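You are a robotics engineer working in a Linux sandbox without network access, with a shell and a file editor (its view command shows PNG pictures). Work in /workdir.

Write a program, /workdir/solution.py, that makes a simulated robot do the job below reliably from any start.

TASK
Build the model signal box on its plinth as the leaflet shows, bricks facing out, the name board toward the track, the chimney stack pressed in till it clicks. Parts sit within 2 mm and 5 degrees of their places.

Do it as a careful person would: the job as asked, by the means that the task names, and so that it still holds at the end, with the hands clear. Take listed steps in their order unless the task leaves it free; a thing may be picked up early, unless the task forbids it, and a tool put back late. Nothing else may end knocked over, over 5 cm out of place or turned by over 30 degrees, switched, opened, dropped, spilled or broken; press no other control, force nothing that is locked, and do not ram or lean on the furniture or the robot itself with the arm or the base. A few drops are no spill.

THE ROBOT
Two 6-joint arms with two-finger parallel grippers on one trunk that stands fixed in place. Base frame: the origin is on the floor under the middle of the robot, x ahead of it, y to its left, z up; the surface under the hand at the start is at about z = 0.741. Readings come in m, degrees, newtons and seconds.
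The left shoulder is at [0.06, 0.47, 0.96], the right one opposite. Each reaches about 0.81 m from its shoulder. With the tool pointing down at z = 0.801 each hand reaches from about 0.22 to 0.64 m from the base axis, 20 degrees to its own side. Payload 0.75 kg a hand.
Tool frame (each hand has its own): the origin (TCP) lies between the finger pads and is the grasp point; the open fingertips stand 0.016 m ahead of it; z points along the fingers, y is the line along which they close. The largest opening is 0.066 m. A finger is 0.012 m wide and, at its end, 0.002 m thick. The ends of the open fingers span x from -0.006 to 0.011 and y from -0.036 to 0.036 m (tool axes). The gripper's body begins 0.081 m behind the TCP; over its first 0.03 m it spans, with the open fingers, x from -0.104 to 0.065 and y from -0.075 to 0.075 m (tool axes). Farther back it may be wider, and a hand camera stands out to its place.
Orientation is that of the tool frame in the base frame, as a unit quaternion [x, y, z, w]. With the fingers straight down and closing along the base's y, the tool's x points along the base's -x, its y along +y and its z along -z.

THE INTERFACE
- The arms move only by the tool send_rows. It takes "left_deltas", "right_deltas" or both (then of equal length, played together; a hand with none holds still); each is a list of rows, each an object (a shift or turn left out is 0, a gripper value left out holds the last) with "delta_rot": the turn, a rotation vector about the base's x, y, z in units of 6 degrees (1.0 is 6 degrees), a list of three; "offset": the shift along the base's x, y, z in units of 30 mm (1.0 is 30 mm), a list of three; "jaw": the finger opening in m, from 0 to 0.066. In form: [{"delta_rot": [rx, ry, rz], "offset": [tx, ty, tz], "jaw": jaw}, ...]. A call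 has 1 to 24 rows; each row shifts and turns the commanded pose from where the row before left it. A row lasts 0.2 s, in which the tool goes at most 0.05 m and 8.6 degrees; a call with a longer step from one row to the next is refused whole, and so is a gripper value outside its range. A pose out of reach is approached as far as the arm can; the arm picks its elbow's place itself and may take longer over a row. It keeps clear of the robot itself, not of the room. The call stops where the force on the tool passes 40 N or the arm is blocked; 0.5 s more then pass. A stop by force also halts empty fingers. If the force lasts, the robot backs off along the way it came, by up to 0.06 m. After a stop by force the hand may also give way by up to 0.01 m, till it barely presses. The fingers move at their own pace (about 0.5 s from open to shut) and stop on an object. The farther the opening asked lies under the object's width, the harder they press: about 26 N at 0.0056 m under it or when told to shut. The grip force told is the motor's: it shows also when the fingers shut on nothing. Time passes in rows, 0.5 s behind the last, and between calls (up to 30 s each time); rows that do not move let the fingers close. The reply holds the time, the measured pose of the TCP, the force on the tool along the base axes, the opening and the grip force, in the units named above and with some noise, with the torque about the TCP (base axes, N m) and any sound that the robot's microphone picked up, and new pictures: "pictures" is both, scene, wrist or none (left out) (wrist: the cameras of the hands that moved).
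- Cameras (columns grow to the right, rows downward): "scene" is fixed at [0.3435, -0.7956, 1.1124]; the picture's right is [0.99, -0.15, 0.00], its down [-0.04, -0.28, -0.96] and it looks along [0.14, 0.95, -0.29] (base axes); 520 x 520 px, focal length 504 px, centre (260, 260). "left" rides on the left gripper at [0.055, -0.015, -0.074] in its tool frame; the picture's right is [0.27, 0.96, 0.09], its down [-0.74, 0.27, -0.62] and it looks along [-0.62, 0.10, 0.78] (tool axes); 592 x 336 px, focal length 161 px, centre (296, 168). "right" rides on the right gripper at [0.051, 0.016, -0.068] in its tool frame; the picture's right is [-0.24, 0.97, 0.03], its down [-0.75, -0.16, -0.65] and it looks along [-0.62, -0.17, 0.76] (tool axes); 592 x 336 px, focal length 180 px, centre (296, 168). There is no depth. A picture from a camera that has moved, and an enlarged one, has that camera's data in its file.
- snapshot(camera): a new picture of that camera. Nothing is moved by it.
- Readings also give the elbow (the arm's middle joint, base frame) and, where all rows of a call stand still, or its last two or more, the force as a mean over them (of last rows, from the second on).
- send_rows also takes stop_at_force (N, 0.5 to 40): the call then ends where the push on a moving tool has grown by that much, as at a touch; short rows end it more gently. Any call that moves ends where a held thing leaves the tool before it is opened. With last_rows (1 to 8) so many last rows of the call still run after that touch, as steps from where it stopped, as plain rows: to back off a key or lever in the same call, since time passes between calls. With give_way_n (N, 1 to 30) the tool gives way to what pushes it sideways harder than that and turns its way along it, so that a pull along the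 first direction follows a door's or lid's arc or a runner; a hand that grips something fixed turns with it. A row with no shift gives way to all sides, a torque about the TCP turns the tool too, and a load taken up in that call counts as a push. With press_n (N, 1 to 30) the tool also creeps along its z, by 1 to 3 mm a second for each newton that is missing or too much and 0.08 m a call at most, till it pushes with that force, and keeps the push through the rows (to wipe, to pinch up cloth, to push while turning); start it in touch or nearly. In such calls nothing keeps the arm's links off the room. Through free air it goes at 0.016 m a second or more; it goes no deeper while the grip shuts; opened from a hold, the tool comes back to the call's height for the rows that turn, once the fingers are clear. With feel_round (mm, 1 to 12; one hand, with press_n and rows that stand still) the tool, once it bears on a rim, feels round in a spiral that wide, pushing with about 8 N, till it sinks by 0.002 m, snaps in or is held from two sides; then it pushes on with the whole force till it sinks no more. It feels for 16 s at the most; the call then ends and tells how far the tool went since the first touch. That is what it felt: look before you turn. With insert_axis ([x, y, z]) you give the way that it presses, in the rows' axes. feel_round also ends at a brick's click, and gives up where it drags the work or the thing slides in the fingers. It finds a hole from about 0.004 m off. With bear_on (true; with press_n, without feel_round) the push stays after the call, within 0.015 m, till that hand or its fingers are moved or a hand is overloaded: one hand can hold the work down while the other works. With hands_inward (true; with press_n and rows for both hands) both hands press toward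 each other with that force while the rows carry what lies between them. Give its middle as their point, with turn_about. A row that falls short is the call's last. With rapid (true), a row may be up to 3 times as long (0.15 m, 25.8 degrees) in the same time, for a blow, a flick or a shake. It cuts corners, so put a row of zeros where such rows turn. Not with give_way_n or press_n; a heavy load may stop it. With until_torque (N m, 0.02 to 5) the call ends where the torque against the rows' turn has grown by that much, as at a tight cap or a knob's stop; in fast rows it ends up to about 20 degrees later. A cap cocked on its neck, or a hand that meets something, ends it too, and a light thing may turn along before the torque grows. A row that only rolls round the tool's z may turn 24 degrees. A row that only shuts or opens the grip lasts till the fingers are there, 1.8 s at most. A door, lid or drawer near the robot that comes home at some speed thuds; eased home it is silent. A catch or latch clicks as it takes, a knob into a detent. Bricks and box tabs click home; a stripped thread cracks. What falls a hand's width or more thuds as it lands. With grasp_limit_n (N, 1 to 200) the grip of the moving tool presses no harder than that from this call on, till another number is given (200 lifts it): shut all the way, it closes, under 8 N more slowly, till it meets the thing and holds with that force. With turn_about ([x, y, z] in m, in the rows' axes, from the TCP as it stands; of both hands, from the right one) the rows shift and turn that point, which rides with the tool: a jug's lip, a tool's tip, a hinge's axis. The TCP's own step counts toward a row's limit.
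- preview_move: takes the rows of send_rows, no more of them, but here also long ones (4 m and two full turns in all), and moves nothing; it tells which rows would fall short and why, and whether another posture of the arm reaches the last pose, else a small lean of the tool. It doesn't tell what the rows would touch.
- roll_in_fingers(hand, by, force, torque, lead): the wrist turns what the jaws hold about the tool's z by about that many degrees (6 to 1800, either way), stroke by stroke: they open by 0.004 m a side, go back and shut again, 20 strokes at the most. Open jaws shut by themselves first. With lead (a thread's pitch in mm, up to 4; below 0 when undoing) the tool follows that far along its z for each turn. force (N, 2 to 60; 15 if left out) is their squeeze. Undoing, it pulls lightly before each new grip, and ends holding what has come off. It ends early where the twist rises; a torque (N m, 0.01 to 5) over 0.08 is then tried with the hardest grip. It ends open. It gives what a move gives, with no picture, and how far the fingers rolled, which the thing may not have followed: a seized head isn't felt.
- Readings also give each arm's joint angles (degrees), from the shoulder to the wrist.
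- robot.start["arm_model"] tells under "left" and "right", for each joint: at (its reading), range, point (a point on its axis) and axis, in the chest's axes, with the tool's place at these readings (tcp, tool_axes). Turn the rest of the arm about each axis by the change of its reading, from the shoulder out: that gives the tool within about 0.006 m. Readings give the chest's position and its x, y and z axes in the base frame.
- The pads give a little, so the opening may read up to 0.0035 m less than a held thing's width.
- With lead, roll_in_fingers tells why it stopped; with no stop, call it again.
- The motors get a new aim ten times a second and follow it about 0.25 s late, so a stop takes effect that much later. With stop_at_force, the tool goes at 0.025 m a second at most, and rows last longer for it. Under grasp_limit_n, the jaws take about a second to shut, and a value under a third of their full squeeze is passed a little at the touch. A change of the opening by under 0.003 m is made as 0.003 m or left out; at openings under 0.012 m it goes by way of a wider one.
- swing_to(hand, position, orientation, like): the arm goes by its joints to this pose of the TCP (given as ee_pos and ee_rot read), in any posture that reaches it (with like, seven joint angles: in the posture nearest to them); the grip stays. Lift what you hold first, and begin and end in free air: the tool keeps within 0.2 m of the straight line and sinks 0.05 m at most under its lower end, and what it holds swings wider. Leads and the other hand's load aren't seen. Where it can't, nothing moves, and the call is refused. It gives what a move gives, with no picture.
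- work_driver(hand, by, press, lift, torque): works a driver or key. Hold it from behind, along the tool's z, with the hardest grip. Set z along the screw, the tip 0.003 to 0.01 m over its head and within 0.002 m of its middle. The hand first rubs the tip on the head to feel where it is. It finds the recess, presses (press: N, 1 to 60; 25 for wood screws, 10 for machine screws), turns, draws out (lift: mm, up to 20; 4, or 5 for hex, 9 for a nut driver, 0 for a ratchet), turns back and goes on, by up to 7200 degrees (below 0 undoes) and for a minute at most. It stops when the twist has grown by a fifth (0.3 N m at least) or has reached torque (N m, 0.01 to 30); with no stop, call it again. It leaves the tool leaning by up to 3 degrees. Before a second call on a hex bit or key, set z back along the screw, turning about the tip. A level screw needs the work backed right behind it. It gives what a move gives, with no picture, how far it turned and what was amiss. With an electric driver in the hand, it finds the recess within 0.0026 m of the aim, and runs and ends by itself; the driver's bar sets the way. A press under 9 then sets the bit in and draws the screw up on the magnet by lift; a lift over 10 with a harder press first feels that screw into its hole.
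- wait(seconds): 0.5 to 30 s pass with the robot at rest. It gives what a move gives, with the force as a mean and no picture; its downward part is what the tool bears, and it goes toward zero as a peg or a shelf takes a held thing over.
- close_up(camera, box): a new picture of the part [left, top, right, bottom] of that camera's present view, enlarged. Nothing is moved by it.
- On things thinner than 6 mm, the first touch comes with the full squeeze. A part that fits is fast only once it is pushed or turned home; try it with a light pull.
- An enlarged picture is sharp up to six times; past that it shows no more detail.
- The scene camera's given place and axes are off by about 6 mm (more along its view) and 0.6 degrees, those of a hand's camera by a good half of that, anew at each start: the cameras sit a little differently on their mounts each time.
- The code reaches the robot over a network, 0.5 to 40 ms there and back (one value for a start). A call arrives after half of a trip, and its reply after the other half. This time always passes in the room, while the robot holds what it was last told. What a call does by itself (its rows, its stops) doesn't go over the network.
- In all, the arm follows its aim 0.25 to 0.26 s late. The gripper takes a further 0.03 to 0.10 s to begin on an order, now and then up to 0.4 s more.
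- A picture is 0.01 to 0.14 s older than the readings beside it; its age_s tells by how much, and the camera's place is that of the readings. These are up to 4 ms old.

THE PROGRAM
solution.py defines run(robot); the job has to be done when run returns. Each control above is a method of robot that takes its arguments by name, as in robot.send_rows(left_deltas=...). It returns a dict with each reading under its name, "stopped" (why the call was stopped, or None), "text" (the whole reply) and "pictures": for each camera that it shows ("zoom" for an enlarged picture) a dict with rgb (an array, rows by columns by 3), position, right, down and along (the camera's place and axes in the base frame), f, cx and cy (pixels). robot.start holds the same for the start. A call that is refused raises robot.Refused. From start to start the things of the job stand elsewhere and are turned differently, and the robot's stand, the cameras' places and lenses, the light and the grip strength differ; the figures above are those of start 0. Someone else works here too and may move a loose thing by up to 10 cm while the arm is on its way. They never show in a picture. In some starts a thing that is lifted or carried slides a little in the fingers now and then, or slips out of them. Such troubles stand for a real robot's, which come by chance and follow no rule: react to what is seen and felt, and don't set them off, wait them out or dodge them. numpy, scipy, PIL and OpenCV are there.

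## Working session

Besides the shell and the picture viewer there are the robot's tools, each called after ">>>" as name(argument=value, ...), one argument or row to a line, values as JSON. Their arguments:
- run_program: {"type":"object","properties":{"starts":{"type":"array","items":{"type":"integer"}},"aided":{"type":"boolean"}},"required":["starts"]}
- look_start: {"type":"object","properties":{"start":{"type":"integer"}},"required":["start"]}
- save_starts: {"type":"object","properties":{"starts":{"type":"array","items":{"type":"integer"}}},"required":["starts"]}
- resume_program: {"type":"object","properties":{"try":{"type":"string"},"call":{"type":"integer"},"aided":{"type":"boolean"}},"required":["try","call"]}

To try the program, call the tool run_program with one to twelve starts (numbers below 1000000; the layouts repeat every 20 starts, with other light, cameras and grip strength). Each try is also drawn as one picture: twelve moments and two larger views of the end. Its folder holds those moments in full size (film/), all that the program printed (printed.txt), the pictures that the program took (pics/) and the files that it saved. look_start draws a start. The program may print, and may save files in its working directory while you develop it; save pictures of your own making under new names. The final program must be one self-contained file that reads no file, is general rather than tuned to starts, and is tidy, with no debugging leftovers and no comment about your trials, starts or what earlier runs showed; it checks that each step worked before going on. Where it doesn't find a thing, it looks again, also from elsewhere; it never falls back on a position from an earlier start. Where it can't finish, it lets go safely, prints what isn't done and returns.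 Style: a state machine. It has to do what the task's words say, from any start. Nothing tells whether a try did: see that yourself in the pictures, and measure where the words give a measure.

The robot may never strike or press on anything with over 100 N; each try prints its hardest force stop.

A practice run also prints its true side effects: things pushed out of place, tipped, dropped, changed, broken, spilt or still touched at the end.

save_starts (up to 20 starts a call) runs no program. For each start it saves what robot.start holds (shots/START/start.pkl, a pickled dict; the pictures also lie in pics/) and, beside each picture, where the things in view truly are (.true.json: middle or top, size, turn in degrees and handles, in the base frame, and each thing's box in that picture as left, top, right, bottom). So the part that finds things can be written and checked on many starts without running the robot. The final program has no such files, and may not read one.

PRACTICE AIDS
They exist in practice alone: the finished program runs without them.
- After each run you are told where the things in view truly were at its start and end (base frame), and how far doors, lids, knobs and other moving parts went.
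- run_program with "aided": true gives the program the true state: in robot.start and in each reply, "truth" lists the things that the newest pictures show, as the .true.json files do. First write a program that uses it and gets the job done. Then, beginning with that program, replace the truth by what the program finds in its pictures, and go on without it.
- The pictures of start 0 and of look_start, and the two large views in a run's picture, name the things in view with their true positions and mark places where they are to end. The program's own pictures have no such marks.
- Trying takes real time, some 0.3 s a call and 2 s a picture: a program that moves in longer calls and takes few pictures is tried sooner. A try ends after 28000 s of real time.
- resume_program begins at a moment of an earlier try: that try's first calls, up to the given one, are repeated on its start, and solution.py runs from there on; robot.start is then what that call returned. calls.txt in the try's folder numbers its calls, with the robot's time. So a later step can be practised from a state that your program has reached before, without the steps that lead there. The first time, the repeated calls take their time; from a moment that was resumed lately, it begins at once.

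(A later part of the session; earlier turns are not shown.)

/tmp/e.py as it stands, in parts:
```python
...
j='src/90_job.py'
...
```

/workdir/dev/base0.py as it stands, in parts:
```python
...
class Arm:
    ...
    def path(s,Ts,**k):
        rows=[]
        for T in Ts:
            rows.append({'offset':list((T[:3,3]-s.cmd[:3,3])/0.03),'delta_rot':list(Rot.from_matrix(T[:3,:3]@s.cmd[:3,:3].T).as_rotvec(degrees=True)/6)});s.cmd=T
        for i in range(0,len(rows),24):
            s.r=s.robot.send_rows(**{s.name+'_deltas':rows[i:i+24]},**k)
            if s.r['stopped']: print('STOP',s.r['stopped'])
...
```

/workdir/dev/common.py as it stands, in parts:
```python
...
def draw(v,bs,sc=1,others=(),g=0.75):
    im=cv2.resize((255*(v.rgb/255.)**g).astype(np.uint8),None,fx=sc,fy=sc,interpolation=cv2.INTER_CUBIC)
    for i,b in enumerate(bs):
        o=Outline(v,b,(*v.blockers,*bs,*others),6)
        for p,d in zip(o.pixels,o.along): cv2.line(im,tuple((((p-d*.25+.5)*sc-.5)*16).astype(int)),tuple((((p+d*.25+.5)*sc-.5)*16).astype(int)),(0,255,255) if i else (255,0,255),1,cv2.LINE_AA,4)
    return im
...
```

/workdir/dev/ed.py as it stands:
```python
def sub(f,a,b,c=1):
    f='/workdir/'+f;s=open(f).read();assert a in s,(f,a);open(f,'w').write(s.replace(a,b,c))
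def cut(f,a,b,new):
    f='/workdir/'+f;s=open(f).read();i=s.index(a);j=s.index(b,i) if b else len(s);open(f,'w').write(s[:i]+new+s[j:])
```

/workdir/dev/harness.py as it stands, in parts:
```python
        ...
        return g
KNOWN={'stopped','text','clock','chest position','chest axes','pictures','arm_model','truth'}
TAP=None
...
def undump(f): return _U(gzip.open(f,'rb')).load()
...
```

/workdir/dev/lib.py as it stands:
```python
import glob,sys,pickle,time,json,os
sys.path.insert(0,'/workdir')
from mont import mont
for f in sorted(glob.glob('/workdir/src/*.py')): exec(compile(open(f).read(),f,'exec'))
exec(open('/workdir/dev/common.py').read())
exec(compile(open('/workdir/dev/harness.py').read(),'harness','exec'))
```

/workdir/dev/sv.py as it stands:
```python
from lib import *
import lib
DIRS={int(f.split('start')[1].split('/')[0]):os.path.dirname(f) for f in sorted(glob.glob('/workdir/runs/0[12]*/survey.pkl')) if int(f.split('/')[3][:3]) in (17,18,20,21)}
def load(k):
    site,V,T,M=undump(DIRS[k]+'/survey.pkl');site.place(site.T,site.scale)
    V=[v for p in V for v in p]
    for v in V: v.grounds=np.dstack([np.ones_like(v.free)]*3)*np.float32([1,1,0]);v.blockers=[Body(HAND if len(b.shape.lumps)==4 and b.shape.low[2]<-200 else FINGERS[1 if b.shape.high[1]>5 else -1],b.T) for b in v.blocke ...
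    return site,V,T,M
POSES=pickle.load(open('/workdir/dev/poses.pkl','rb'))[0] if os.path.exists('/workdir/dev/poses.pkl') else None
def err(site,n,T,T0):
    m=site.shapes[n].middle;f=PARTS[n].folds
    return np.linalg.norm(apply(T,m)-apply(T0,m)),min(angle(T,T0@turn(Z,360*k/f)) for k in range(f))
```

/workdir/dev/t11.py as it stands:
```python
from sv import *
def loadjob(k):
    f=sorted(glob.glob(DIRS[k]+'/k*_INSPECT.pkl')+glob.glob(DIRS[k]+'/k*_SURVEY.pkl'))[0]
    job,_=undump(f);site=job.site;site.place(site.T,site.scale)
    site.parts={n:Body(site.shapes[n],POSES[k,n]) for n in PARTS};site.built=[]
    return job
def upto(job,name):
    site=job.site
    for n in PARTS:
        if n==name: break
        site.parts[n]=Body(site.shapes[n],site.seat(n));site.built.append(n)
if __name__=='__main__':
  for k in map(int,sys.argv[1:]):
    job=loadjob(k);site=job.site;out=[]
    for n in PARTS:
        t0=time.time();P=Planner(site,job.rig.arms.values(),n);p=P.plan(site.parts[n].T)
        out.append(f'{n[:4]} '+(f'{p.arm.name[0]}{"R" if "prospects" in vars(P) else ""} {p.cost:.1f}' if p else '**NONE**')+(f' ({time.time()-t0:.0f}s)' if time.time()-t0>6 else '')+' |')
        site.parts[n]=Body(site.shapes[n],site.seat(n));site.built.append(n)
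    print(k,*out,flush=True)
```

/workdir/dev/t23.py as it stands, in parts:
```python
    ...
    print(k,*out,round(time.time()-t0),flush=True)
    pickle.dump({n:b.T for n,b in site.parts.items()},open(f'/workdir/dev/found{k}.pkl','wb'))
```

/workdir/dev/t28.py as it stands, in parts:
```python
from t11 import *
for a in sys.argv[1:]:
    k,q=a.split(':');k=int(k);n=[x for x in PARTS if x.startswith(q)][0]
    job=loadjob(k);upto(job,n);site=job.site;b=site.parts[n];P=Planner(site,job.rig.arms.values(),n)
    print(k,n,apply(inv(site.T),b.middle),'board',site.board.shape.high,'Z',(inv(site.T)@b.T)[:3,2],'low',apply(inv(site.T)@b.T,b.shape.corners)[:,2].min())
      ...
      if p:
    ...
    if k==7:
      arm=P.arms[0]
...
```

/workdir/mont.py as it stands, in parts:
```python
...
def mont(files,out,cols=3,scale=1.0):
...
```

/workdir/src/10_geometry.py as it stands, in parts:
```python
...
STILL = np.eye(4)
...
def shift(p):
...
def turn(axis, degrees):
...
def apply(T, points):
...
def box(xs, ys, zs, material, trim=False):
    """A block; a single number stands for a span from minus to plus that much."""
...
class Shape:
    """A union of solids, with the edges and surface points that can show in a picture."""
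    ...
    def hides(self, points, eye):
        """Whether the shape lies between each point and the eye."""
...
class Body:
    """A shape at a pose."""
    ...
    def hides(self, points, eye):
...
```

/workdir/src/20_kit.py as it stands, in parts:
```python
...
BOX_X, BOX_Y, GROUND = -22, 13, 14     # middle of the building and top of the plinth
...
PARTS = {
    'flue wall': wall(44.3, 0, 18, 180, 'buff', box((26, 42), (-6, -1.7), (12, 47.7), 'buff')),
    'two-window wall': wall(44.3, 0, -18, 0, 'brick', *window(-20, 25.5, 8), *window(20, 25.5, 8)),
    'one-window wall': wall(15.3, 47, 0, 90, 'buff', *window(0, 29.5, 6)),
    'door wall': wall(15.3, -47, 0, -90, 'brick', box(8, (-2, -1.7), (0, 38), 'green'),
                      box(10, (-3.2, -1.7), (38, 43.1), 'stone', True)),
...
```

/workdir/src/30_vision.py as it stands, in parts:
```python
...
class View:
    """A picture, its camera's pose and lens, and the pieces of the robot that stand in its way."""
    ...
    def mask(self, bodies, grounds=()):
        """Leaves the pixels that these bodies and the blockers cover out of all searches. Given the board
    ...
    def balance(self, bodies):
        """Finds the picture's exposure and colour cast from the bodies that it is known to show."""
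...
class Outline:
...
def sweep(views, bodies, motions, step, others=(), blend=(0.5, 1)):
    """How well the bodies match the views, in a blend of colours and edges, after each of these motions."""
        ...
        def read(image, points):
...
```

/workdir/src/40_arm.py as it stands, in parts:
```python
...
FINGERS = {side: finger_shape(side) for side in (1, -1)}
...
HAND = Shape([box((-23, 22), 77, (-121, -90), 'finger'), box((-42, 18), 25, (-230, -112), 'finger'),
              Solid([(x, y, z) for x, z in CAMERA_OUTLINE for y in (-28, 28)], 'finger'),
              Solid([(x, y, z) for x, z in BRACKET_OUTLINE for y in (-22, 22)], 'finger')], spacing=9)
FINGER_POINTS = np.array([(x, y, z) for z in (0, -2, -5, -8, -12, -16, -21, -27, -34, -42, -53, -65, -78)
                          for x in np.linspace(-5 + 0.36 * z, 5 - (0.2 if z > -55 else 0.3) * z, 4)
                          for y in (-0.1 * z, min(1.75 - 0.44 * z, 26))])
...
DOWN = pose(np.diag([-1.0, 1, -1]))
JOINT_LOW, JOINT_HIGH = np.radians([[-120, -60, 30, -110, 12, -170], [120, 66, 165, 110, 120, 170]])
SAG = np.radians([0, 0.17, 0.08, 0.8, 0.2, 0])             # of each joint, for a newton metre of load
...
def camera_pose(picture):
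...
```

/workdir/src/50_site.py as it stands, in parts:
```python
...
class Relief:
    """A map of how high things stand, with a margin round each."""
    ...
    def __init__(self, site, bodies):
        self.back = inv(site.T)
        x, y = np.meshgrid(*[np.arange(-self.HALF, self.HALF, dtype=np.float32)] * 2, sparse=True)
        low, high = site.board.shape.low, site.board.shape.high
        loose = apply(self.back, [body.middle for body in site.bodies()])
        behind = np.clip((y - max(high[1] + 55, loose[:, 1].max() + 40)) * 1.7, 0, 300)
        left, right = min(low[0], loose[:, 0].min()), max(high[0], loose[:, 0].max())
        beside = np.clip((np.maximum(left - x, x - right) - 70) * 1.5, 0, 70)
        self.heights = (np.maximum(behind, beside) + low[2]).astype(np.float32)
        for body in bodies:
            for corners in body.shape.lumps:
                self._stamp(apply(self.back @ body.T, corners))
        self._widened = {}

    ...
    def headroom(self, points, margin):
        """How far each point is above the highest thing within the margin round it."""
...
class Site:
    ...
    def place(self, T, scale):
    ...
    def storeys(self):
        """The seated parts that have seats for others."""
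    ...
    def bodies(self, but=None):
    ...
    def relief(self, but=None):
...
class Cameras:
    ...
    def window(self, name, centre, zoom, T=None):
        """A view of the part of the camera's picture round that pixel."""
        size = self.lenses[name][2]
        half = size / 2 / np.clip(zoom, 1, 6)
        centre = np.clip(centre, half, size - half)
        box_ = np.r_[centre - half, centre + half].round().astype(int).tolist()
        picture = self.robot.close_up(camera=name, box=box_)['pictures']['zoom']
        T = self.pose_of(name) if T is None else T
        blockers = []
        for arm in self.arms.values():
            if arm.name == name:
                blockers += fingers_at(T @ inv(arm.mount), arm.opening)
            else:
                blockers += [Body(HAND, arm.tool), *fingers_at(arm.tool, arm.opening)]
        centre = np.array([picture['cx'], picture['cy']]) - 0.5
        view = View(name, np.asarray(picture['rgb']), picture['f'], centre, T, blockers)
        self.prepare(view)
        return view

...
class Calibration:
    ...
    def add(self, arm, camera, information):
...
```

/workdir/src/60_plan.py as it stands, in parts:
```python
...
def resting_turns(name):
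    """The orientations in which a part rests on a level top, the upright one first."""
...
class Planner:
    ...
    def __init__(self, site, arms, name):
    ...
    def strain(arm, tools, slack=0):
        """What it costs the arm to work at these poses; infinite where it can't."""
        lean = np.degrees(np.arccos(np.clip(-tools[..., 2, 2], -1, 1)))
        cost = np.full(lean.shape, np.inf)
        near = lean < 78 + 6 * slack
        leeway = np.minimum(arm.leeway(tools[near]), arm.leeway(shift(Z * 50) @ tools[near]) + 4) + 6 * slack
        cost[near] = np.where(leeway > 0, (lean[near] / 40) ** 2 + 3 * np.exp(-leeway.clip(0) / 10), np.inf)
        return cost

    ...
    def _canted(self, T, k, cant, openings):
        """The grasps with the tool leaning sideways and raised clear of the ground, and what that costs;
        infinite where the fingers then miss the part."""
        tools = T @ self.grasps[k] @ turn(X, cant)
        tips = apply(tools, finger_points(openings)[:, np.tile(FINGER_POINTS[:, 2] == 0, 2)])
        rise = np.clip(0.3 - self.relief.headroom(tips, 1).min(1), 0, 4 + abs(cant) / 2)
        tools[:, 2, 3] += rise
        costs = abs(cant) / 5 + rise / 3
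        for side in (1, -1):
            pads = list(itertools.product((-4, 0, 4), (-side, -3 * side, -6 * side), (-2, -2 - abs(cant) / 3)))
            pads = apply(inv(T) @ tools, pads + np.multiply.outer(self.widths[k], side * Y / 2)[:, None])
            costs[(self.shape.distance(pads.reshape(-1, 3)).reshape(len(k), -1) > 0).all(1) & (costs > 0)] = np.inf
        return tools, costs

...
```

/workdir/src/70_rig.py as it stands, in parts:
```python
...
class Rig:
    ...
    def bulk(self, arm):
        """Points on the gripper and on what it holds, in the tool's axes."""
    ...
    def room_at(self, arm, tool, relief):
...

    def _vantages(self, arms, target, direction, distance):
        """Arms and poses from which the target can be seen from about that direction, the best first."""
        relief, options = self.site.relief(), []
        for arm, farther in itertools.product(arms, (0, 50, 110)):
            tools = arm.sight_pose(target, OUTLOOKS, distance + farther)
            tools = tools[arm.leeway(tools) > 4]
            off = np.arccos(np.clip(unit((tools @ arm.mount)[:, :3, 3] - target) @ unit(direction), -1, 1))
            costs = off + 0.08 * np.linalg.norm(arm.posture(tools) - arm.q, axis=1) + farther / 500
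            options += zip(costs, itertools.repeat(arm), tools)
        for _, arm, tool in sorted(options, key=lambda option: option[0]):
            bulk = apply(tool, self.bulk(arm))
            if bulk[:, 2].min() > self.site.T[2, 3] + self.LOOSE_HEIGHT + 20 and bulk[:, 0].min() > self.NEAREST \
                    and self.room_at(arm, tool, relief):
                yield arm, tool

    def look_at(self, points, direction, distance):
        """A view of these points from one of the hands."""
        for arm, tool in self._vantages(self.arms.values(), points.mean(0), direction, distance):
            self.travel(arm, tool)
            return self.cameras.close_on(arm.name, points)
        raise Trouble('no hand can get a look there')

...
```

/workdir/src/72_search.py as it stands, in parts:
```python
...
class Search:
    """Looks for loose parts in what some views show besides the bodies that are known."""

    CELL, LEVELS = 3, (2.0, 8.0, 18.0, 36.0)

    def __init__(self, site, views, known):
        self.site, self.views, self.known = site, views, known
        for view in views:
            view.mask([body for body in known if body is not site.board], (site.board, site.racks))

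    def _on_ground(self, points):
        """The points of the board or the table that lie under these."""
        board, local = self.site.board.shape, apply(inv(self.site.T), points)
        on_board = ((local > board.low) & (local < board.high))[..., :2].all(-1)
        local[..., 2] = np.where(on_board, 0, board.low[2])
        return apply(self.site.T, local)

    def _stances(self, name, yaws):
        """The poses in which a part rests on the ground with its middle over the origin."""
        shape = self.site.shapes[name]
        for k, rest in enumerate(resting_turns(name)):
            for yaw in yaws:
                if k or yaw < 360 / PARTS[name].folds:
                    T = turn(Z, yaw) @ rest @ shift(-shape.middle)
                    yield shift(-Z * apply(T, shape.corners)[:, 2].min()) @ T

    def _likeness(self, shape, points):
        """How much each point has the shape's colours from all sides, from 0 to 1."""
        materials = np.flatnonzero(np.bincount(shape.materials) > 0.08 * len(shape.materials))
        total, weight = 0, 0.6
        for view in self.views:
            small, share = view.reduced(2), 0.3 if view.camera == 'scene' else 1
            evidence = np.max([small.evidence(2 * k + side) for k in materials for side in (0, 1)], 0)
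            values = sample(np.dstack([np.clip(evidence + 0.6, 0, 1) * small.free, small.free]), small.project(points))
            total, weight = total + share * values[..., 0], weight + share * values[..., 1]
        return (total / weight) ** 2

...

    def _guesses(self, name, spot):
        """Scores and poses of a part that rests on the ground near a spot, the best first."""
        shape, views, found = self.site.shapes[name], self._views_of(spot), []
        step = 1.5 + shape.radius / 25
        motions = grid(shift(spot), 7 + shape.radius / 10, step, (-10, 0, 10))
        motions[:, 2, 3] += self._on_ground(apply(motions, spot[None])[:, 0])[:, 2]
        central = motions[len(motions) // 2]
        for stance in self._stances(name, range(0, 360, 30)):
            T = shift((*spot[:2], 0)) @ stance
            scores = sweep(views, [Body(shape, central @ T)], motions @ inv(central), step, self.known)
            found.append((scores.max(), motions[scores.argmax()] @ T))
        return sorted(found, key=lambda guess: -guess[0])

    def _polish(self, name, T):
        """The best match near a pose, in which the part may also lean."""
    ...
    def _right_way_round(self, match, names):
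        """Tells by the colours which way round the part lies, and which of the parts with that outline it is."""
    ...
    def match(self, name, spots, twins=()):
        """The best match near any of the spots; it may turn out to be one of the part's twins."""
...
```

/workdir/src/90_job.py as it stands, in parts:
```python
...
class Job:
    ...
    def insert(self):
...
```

```bash
cd /workdir/dev && export OMP_NUM_THREADS=1 && python - <<'E'
import pickle
s=pickle.load(open('/workdir/shots/7/start.pkl','rb'))
m=s['arm_model']['left']
print({k:(v if k!='joints' else [j['range'] for j in v]) for k,v in m.items()} if isinstance(m,dict) else m)
import sys; sys.path.insert(0,'/workdir/dev')
from ed import *
sub('src/60_plan.py','np.tile(FINGER_POINTS[:, 2] == 0, 2)','np.tile(FINGER_POINTS[:, 2] > -15, 2)')
E
python t28.py 7:chim; grep -h -i "limit\|short\|reach" ../runs/01[78]*/trace.txt | cut -c1-200 | head
```

```text
{'at': [44.53, 22.36, 0.01, 75.75, -0.04, 83.01, 44.12], 'range': [[-175.0, 175.0], [-104.0, 70.0], [0.0, 0.0], [2.0, 178.0], [-175.0, 175.0], [-105.0, 126.0], [-175.0, 175.0]], 'point': [[0.06, 0.47, -0.048], [0.06, 0.47, 0.0], [0.06, 0.47, 0.0], [0.1806, 0.3513, 0.2548], [0.3218, 0.2125, 0.2266], [0.3924, 0.1431, 0.2125], [0.391, 0.1446, 0.1077]], 'axis': [[0.0, 0.0, -1.0], [0.7012, 0.7129, 0.0], [0.0, 0.0, 0.0], [0.7012, 0.7129, 0.0], [-0.7058, 0.6942, 0.1411], [0.7013, 0.7129, 0.0007], [0.0135, -0.0142, 0.9998]], 'slides': [False, False, False, False, False, False, False], 'tcp': [0.3898, 0.1459, 0.0127], 'tool_axes': [[-0.9999, 0.0064, 0.0128], [0.0065, 0.9999, 0.0142], [-0.0127, 0.0142, -0.9998]]}
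7 chimney [-253.65  197.97   -6.24] board [308.29 181.12   8.67] Z [ 0.86 -0.51  0.07] low -13.088706629164479
   left 14.3 strain [2.28] crowd [2.] open 17 lean 19.0 cant 19.0 [-25.89  62.17  43.88   1.09  54.42 103.84] dist 655.0
   left 14.3 strain [2.69] crowd [2.] open 17 lean 19.0 cant 19.0 [-23.26  63.99  40.32  -8.21  57.83 109.04] dist 655.0
   left 19.0 strain [3.28] crowd [3.] open 17 lean 38.0 cant -16.0 [-35.21  63.62  47.1   40.44  54.38 -99.94] dist 655.0
18 14 2.4320674088510095 inf 0.5 0.2999999999999545
-18 14 2.310161904211704 inf 0.5 0.2999999999999545
25 24 1.7189189628360069 inf 0.5 0.2999999999999545
-25 24 1.668618476648483 inf 0.5 0.2999999999999545
33 34 1.6130437696605116 inf 0.5 0.2999999999999545
-33 32 1.631357562890614 inf 0.5 0.2999999999999545
```

```bash
cd /workdir/dev && export OMP_NUM_THREADS=1 && python - <<'E'
import sys; sys.path.insert(0,'/workdir/dev')
from ed import *
sub('src/40_arm.py','[[-120, -60, 30, -110, 12, -170], [120, 66, 165, 110, 120, 170]]','[[-120, -60, 26, -110, 10, -170], [120, 67, 165, 110, 121, 170]]')
sub('src/60_plan.py','+ 4) + 6 * slack','+ 4) + 2.5 * slack')
f='src/72_search.py'
cut(f,'    def __init__(self, site, views, known):','    def _stances','''    def __init__(self, site, views, known):
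        self.site, self.views, self.known = site, views, known
        self.relief = Relief(site, [site.board, *site.building], fenced=False)
        for view in views:
            view.mask([body for body in known if body is not site.board], (site.board, site.racks))

    def _on_ground(self, points):
        """The points of the table, the board or the building that lie under these."""
        return points - np.multiply.outer(self.relief.headroom(points, 0), Z)

''')
print(open('/workdir/'+f).read()[-2600:])
E
cat /tmp/o1 | grep -o '^[0-9]* \|[a-z-]* [0-9:]* [0-9.-]* \*\*[0-9/]*\*\*\|[a-z-]* [0-9:]* \(0\.\|1\.0\)[0-9]*' | tr '\n' ' '
```

```text
, spot):
        """Scores and poses of a part that rests on the ground near a spot, the best first."""
        shape, views, found = self.site.shapes[name], self._views_of(spot), []
        step = 1.5 + shape.radius / 25
        motions = grid(shift(spot), 7 + shape.radius / 10, step, (-10, 0, 10))
        motions[:, 2, 3] += self._on_ground(apply(motions, spot[None])[:, 0])[:, 2]
        central = motions[len(motions) // 2]
        for stance in self._stances(name, range(0, 360, 30)):
            T = shift((*spot[:2], 0)) @ stance
            scores = sweep(views, [Body(shape, central @ T)], motions @ inv(central), step, self.known)
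            found.append((scores.max(), motions[scores.argmax()] @ T))
        return sorted(found, key=lambda guess: -guess[0])

    def _polish(self, name, T):
        """The best match near a pose, in which the part may also lean."""
        body = Body(self.site.shapes[name], T)
        views = self._views_of(body.middle)
        for size in (3, 3, 2, 1.3, 0.8):
            body = body.moved(scan(views, [body], [STILL], jitters(body.middle, size), 1 + size / 2, self.known)[0][1])
        freedoms = [Freedom([body], shift(body.middle), (1, 1, 1, 4, 4, 4)), *unsteady(views)]
        fit = Fit(views, [body], self.known, freedoms, (4, 3, 2, 2))
        body, views = body.moved(fit.motion), [view.moved(fit.motion_of(view)) for view in views]
        score = sweep(views, [body], STILL[None], 1.2, self.known, (1, 1))[0]
        return Match(score + fit.share * min(len(views) / 2, 1), name, body.T, views)

    def _right_way_round(self, match, names):
        """Tells by the colours which way round the part lies, and which of the parts with that outline it is."""
        def colours(option):
            body = Body(self.site.shapes[option[0]], option[1])
            return sweep(match.views, [body], STILL[None], 0.8, self.known, (1, 0))[0] + 0.02 * body.T[2, 2]

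        middle = self.site.shapes[match.name].middle * Z
        poses = [match.T, *(match.T @ about(middle, turn(axis, 180)) for axis in (X, Y, Z))]
        name, T = max(itertools.product(names, poses), key=colours)
        return match if T is match.T and name == match.name else self._polish(name, T)

    def match(self, name, spots, twins=()):
        """The best match near any of the spots; it may turn out to be one of the part's twins."""
        guesses = sorted((guess for spot in spots for guess in self._guesses(name, spot)[:3]), key=lambda guess: -guess[0])
        return self._right_way_round(max(self._polish(name, T) for _, T in guesses[:5]), [name, *twins])

0  leve 0:1 1.56 **1/180** flue 0:2 1.00 one- 0:4 1.07 1  2  3  4  leve 0:4 1.57 **0/180** door 0:6 1.14 **4/7** 5  6  7  stov 0:3 1.93 **9/23** desk 0:3 1.13 **546/48** chim 1:7 0.96 
```

```bash
cd /workdir/dev && export OMP_NUM_THREADS=1 && python - <<'E'
import sys; sys.path.insert(0,'/workdir/dev')
from ed import *
f='src/72_search.py'
cut(f,'    def __init__(self, site, views, known):','    def _likeness','''    LEANS = [turn(axis, degrees) for axis in (X, Y) for degrees in (-55, -28, 28, 55)]

    def __init__(self, site, views, known):
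        self.site, self.views, self.known = site, views, known
        for view in views:
            view.mask([body for body in known if body is not site.board], (site.board, site.racks))

    def _on_ground(self, points):
        """The points of the table, the board, the plinth or its floor that lie under these."""
        site, heights = self.site, self.site.T[2, 3] + self.site.board.shape.low[2]
        decks = [(site.parts[name], site.shapes[name].high[2]) for name in site.storeys[:1]]
        for body, top in ((site.board, 0), (site.plinth, GROUND * site.scale), *decks):
            local = apply(inv(body.T), points)
            over = ((local > body.shape.low) & (local < body.shape.high))[..., :2].all(-1)
            heights = np.where(over, body.T[2, 3] + top, heights)
        return points * (1, 1, 0) + np.multiply.outer(heights, Z)

    def _stances(self, name, yaws, leans=(STILL,)):
        """The poses in which a part touches the ground with its middle over the origin."""
        shape = self.site.shapes[name]
        for (k, rest), lean, yaw in itertools.product(enumerate(resting_turns(name)), leans, yaws):
            if k or yaw < 360 / PARTS[name].folds:
                T = turn(Z, yaw) @ lean @ rest @ shift(-shape.middle)
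                yield shift(-Z * apply(T, shape.corners)[:, 2].min()) @ T

''')
sub(f,'18.0, 36.0)\n\n','18.0, 36.0)\n')
sub(f,'def _guesses(self, name, spot):','def _guesses(self, name, spot, leans):')
sub(f,'self._stances(name, range(0, 360, 30)):','self._stances(name, range(0, 360, 30), leans):')
cut(f,'    def match(self',None,'''    def match(self, name, spots, twins, leans=(STILL,), hunches=()):
        """The best match near any of the spots, or of the poses given as hunches. It may turn out to be one
        of the part's twins."""
        guesses = [guess for spot in spots for guess in self._guesses(name, spot, leans)[:2 + len(leans)]]
        poses = [T for _, T in sorted(guesses, key=lambda guess: -guess[0])[:4 + len(leans)]]
        return self._right_way_round(max(self._polish(name, T) for T in (*hunches, *poses)), [name, *twins])
''')
E
cat > t29.py <<'E'
from sv import *
def loadi(f):
    site,V,n,t,M=undump(f);pT=site.plinth.T;site.place(site.T,site.scale);site.plinth.T=pT
    site.parts={m:Body(site.shapes[m],b.T) for m,b in site.parts.items()}
    for v in V: v.grounds=np.dstack([np.ones_like(v.free)]*3)*np.float32([1,1,0]);v.blockers=[Body(HAND if len(b.shape.lumps)==4 and b.shape.low[2]<-200 else FINGERS[1 if b.shape.high[1]>5 else -1],b.T) for b in v.blockers];v.mask([]);v.balance([site.table,site.board,site.plinth])
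    return site,V,n,t,M
CONF={'desk':['chimney','stove'],'chimney':['desk','stove'],'stove':['desk','chimney'],'door wall':['desk','stairs'],'one-window wall':['desk','flue wall'],'flue wall':['one-window wall','floor'],'two-window wall':['door wall','cabin'],'stairs':['door wall'],'lever frame':['stove'],'floor':['flue wall'],'roof':['floor'],'cabin':['stairs']}
if __name__=='__main__':
 for k in map(int,sys.argv[1:]):
    out=[];seen=set();t0=time.time()
    for f in sorted(glob.glob(DIRS[k]+'/inspect*.pkl')):
        site,V,n,t,M=loadi(f)
        if n in seen: continue
        seen.add(n);T0=POSES[k,n];c=apply(T0,site.shapes[n].middle)
        if np.linalg.norm(apply(M,np.array(t['centre'])*1000)-c)>12: continue
        S=Search(site,V,site.bodies(but=n));m=S.match(n,[c+[2,-2,0]],[o for o in PARTS if o!=n and PARTS[o].foot==PARTS[n].foot]);e,a=err(site,n,m.T,T0)
        out.append(f'{n[:4]} {m.quality:.2f}'+(f' **{e:.0f}/{a:.0f}**' if e>4.5 or a>6 else '')+(' **TWIN**' if m.name!=n else '')+' ('+' '.join(f'{S.match(o,[c],[]).quality:.1f}' for o in CONF[n])+')')
    print(k,*out,round(time.time()-t0),flush=True)
E
python t29.py 0 4 12 14 15 16 17 18
```

```text
0 flue 1.08 (0.4 -0.3) two- 1.13 (0.5 -0.1) one- 1.13 (-0.0 -0.1) door 1.35 (0.1 -0.3) floo 2.19 (0.3) 14
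4 flue 1.55 (0.6 -0.2) two- 1.25 (0.6 -0.1) one- 1.43 (0.2 -0.0) door 1.54 (0.4 -0.0) 9
12 flue 1.20 (0.4 -0.2) two- 1.13 (0.7 -0.0) one- 1.26 (0.0 -0.0) door 1.43 (0.1 -0.1) floo 2.04 (0.5) stai 1.71 (0.3) desk 1.66 (0.6 0.0) stov 1.64 (-0.0 0.2) leve 1.55 (1.1) cabi 1.38 (0.2) roof 2.24 (0.5) chim 1.38 (0.5 0.0) 24
14 flue 1.06 (0.6 -0.2) two- 1.21 (0.8 -0.3) one- 1.63 (0.9 0.2) door 1.26 (0.3 0.1) floo 1.63 (0.3) stai 1.53 (0.3) desk 1.83 (0.5 0.2) stov 1.87 (0.8 0.3) leve 1.73 **1/180** (1.4) cabi 1.55 (0.3) roof 1.97 (0.4) chim 1.41 (0.4 0.0) 23
15 flue 1.19 (0.5 -0.3) two- 1.47 (0.7 -0.0) one- 1.55 (0.3 -0.0) door 1.42 (0.3 -0.2) floo 2.09 (0.2) stai 1.40 (0.3) desk 1.77 (0.4 -0.0) stov 2.12 (0.0 0.3) leve 1.71 **3/180** (0.9) cabi 1.49 (-0.2) roof 2.19 (0.7) chim 1.42 (0.5 0.1) 24
16 flue 1.32 (0.4 -0.3) two- 1.61 (0.5 0.0) one- 1.58 (0.3 0.1) door 1.53 (0.3 -0.2) floo 2.13 (0.4) stai 1.48 (0.2) desk 2.00 (0.6 -0.0) stov 2.01 (0.0 0.2) leve 1.76 (0.7) cabi 1.47 (0.2) roof 2.21 (0.7) chim 1.27 (0.3 -0.0) 23
17 flue 1.41 (0.5 -0.2) two- 1.60 (0.5 0.0) one- 1.47 (0.3 -0.1) door 1.47 (0.4 0.0) floo 2.12 (0.6) stai 1.49 (0.2) desk 1.61 (0.5 0.0) stov 2.02 (0.1 0.2) leve 1.59 (1.1) cabi 1.31 (0.1) roof 2.20 (0.1) chim 1.65 (0.9 0.0) 23
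18 flue 1.22 (0.5 -0.2) two- 1.38 (0.4 -0.3) one- 1.58 (0.1 0.0) door 1.57 (0.3 -0.1) floo 2.02 (0.4) stai 1.62 (0.2) desk 1.08 (0.2 0.5) stov 1.97 (0.3 0.3) leve 1.67 (1.0) cabi 1.54 (0.2) roof 2.18 (0.2) chim 1.36 (0.6 0.3) 23
```

```bash
cd /workdir/dev && export OMP_NUM_THREADS=1 && cat > t30.py <<'E'
from t29 import *
ims=[]
for a in sys.argv[1:]:
    k,q=a.split(':');k=int(k)
    for f in sorted(glob.glob(DIRS[k]+'/inspect*.pkl')):
        site,V,n,t,M=loadi(f)
        if not n.startswith(q): continue
        T0=POSES[k,n];c=apply(T0,site.shapes[n].middle)
        S=Search(site,V,site.bodies(but=n));m=S.match(n,[c],[]);b=Body(site.shapes[n],m.T)
        print(k,n,m.quality,err(site,n,m.T,T0),'yaw',np.degrees(np.arctan2(m.T[1,0],m.T[0,0])),t['yaw'],t['tilt'],[sweep(m.views,[Body(b.shape,T)],STILL[None],.8,S.known,(1,0))[0].round(3) for T in (m.T,m.T@turn(Z,180))])
        ims+=[cv2.resize(draw(v,[b],1,[]),(592,336)) for v in V];break
mont(ims,'/tmp/a.png',3,.85)
E
python t30.py 14:lev 15:lev 18:desk; python t30.py 1:lev 3:lev 6:lev 8:lev 9:lev 10:lev 11:lev 12:lev 13:lev 16:lev 17:lev 18:lev;  python t30.py 14:lev 15:lev 18:desk >/dev/null
```

```text
14 lever frame 1.7303547203469387 (np.float64(0.5167368320425798), np.float64(179.577309470696)) yaw -51.88575710951739 128.0 0 [np.float64(0.389), np.float64(0.387)]
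15 lever frame 1.7111679915949232 (np.float64(3.3437991528832325), np.float64(179.6133086466437)) yaw 153.17760801746252 153.0 15 [np.float64(0.344), np.float64(0.312)]
18 desk 1.0811709009647317 (np.float64(0.23643621312953914), np.float64(1.262555881351999)) yaw 29.792437683404472 -151.0 0 [np.float64(0.075), np.float64(0.067)]
1 lever frame 1.830477111093464 (np.float64(0.6768100142904276), np.float64(0.8084343407789201)) yaw 34.28073118142348 34.0 0 [np.float64(0.296), np.float64(0.281)]
3 lever frame 1.6601044076450626 (np.float64(0.30956906289402786), np.float64(0.16378240442450834)) yaw -77.05058537133857 -77.0 0 [np.float64(0.295), np.float64(0.263)]
6 lever frame 1.7653305661601304 (np.float64(0.41942179329316354), np.float64(0.3666498093300331)) yaw 67.08306938528831 67.0 90 [np.float64(0.357), np.float64(0.313)]
8 lever frame 1.6783377311077943 (np.float64(0.21593718839829487), np.float64(0.24028291748961603)) yaw -92.67184085044664 -92.0 0 [np.float64(0.314), np.float64(0.298)]
9 lever frame 1.7306570028065162 (np.float64(1.1589877953551135), np.float64(0.23184296073915522)) yaw 15.941669047487428 16.0 0 [np.float64(0.343), np.float64(0.284)]
10 lever frame 1.879766051902604 (np.float64(0.7222109761062134), np.float64(0.44192955002068435)) yaw -53.27267757216035 -53.0 0 [np.float64(0.417), np.float64(0.397)]
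11 lever frame 1.7076152808472456 (np.float64(0.3648130840779953), np.float64(0.4644815214027602)) yaw -55.52368319154789 -56.0 0 [np.float64(0.342), np.float64(0.313)]
12 lever frame 1.5475273829480618 (np.float64(0.7985841228919744), np.float64(0.3744349875106673)) yaw 162.54798514181735 162.0 0 [np.float64(0.188), np.float64(0.156)]
13 lever frame 1.820215749433943 (np.float64(1.016760010007025), np.float64(0.4139956642756095)) yaw -112.48972734648956 -112.0 0 [np.float64(0.359), np.float64(0.335)]
16 lever frame 1.7582691099195449 (np.float64(0.9719009945787679), np.float64(0.4191522062749677)) yaw -133.24966195348483 -134.0 0 [np.float64(0.238), np.float64(0.219)]
17 lever frame 1.5851210212861853 (np.float64(0.4671677206983575), np.float64(0.6159182968894684)) yaw -7.671672469626217 -8.0 0 [np.float64(0.276), np.float64(0.231)]
18 lever frame 1.6690407786553645 (np.float64(0.490562680016378), np.float64(0.3536036888160391)) yaw 89.13754548856663 89.0 0 [np.float64(0.258), np.float64(0.208)]
```

View /tmp/a.png

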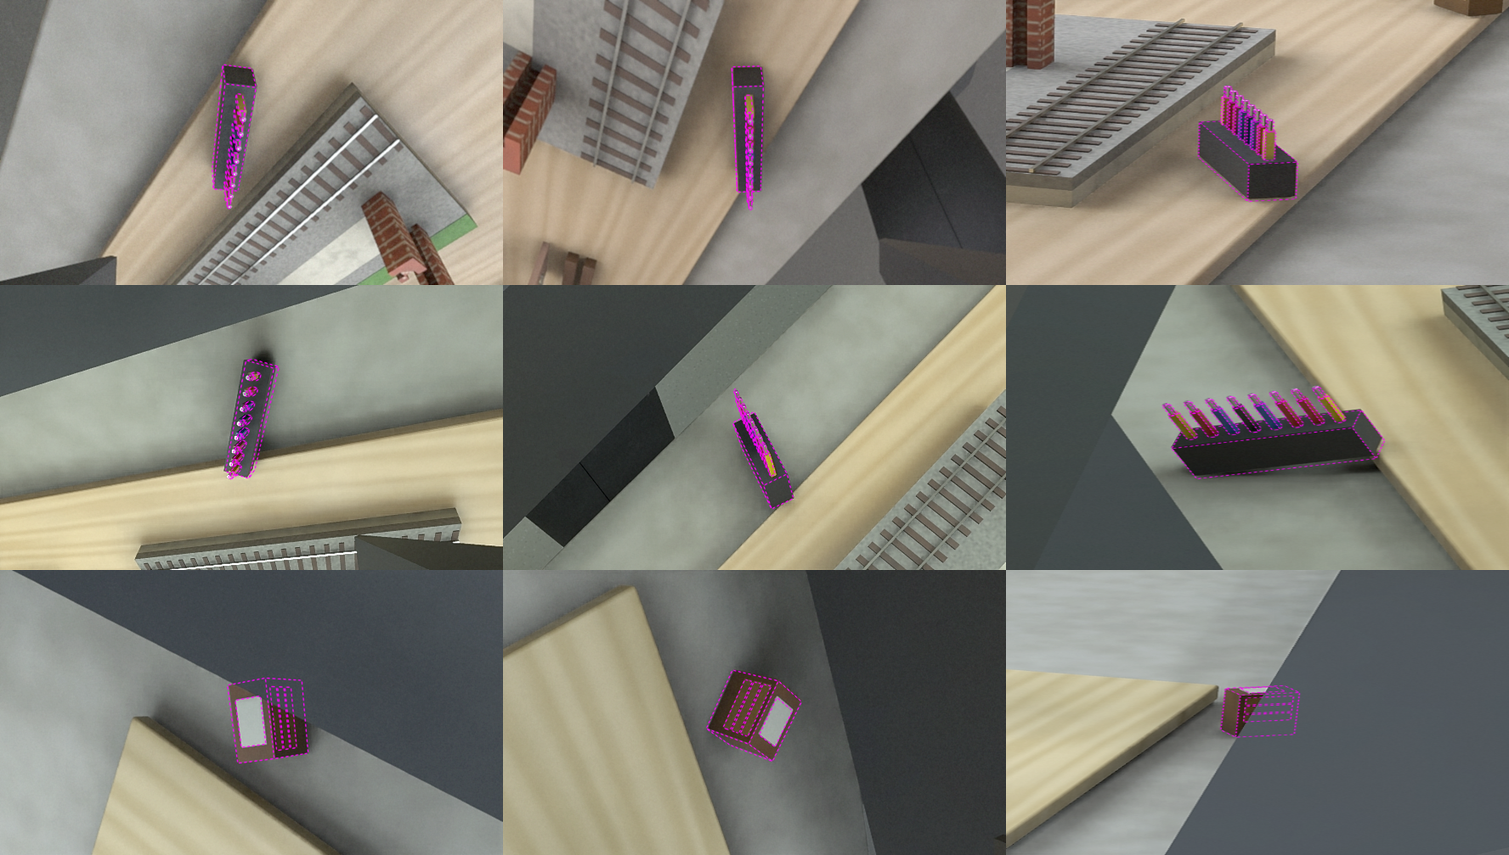

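```bash
cd /workdir/dev && export OMP_NUM_THREADS=1 && cat > t31.py <<'E'
from t29 import *
VV=[]
for k in (4,5,7,14,17,18,2,10):
    p=pickle.load(open(f'/workdir/shots/{k}/start.pkl','rb'))['pictures']['scene']
    VV.append(View('scene',p['rgb'],p['f'],np.array([p['cx'],p['cy']])-.5,camera_pose(p)))
res=[]
for x in range(130,200,5):
  for z in range(810,860,5):
    b=Body(Shape([box((-60,x),600,(z-60,z),'finger')],50),STILL)
    res.append((sweep(VV,[b],STILL[None],5,(),(0,1))[0],x,z))
print(sorted(res)[-5:]);_,x,z=max(res)
b=Body(Shape([box((-60,x),600,(z-60,z),'finger')],50),STILL)
mont([draw(v,[b],1) for v in VV],'/tmp/a.png',4,.75)
E
python t31.py
```

```text
[(np.float64(0.11809438784352731), 180, 820), (np.float64(0.12024564896240512), 180, 810), (np.float64(0.12284136108682774), 180, 815), (np.float64(0.12776092389048727), 180, 830), (np.float64(0.13321747218084873), 180, 835)]
```

View /tmp/a.png

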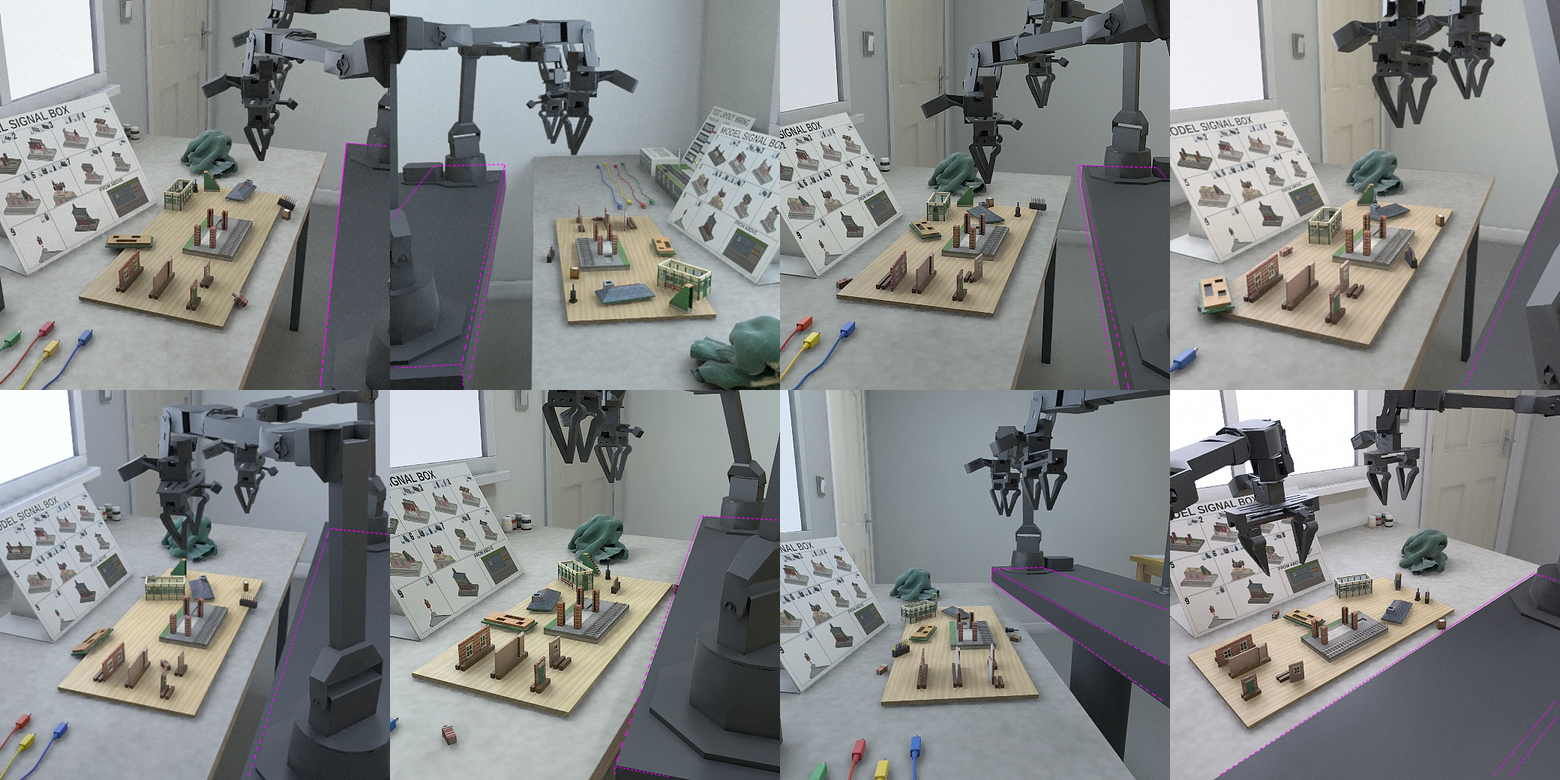

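```bash
cd /workdir/dev && export OMP_NUM_THREADS=1 && python - <<'E'
import sys; sys.path.insert(0,'/workdir/dev')
from ed import *
sub('src/40_arm.py','''JOINT_LOW, JOINT_HIGH''','''BEAM = Body(Shape([box((0, 180), (y, y + 118), (773, 833), 'finger') for y in range(-590, 590, 118)], 100), STILL)
JOINT_LOW, JOINT_HIGH''')
sub('src/50_site.py','        for body in bodies:\n            for corners','        for body in (BEAM, *bodies):\n            for corners')
sub('src/50_site.py','blockers = []','blockers = [BEAM]')
f='src/70_rig.py'
sub(f,'''    def _vantages(self, arms, target, direction, distance):
        """Arms and poses from which the target can be seen from about that direction, the best first."""''','''    def _vantages(self, arms, target, direction, distance, past=()):
        """Arms and poses from which the target can be seen past some bodies, from about that direction."""''')
sub(f,'''            bulk = apply(tool, self.bulk(arm))
            if bulk[:, 2].min() > self.site.T[2, 3] + self.LOOSE_HEIGHT + 20 and bulk[:, 0].min() > self.NEAREST \\
                    and self.room_at(arm, tool, relief):
                yield arm, tool
''','''            bulk, eye = apply(tool, self.bulk(arm)), (tool @ arm.mount)[:3, 3]
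            if (bulk[:, 2].min() > self.site.T[2, 3] + self.LOOSE_HEIGHT + 20 and bulk[:, 0].min() > self.NEAREST
                    and self.room_at(arm, tool, relief)
                    and not any(body.hides(target[None], eye)[0] for body in (BEAM, *past))):
                yield arm, tool
''')
sub(f,'def look_at(self, points, direction, distance):','def look_at(self, points, direction, distance, past):')
sub(f,'points.mean(0), direction, distance):\n            self.travel','points.mean(0), direction, distance, past):\n            self.travel')
E
python t11.py 18 10 11 13 15 16 7
```

```text
18 flue l 0.4 | two- l 0.2 | one- l 1.1 | door l 1.1 | floo l 1.2 | stai r 1.4 | desk r 3.7 | stov r 3.6 | leve l 2.7 | cabi l 2.3 | roof l 2.1 | chim l 3.0 |
10 flue l 3.9 | two- l 1.8 | one- r 2.0 | door l 2.5 | floo r 1.8 | stai r 0.4 | desk r 0.5 | stov r 0.9 | leve r 1.4 | cabi r 0.4 | roof r 1.1 | chim rR 13.8 |
11 flue r 3.9 | two- l 2.4 | one- r 1.8 | door l 3.1 | floo r 1.4 | stai r 0.4 | desk r 1.8 | stov r 0.4 | leve r 1.3 | cabi r 0.2 | roof r 0.8 | chim rR 6.2 |
13 flue l 0.4 | two- l 0.4 | one- l 1.5 | door l 1.2 | floo l 3.7 | stai r 2.1 | desk l 1.0 | stov l 2.0 | leve r 4.6 | cabi l 0.9 | roof r 4.6 | chim l 3.1 |
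15 flue l 0.5 | two- l 0.3 | one- l 1.3 | door l 1.1 | floo l 3.5 | stai r 0.8 | desk r 0.6 | stov r 1.3 | leve r 5.8 | cabi r 1.0 | roof r 1.3 | chim l 5.0 |
16 flue l 0.4 | two- l 0.4 | one- l 1.5 | door l 1.1 | floo rR 7.4 (7s) | stai r 1.6 | desk l 0.6 | stov r 3.6 | leve rR 6.0 (8s) | cabi l 0.9 | roof r 4.3 | chim l 5.2 |
7 flue l 2.7 | two- l 1.5 | one- l 3.9 | door l 1.8 | floo rR 7.2 | stai r 0.7 | desk r 0.6 | stov r 0.9 | leve r 2.1 | cabi r 1.4 | roof r 1.4 | chim lR 18.7 |
```

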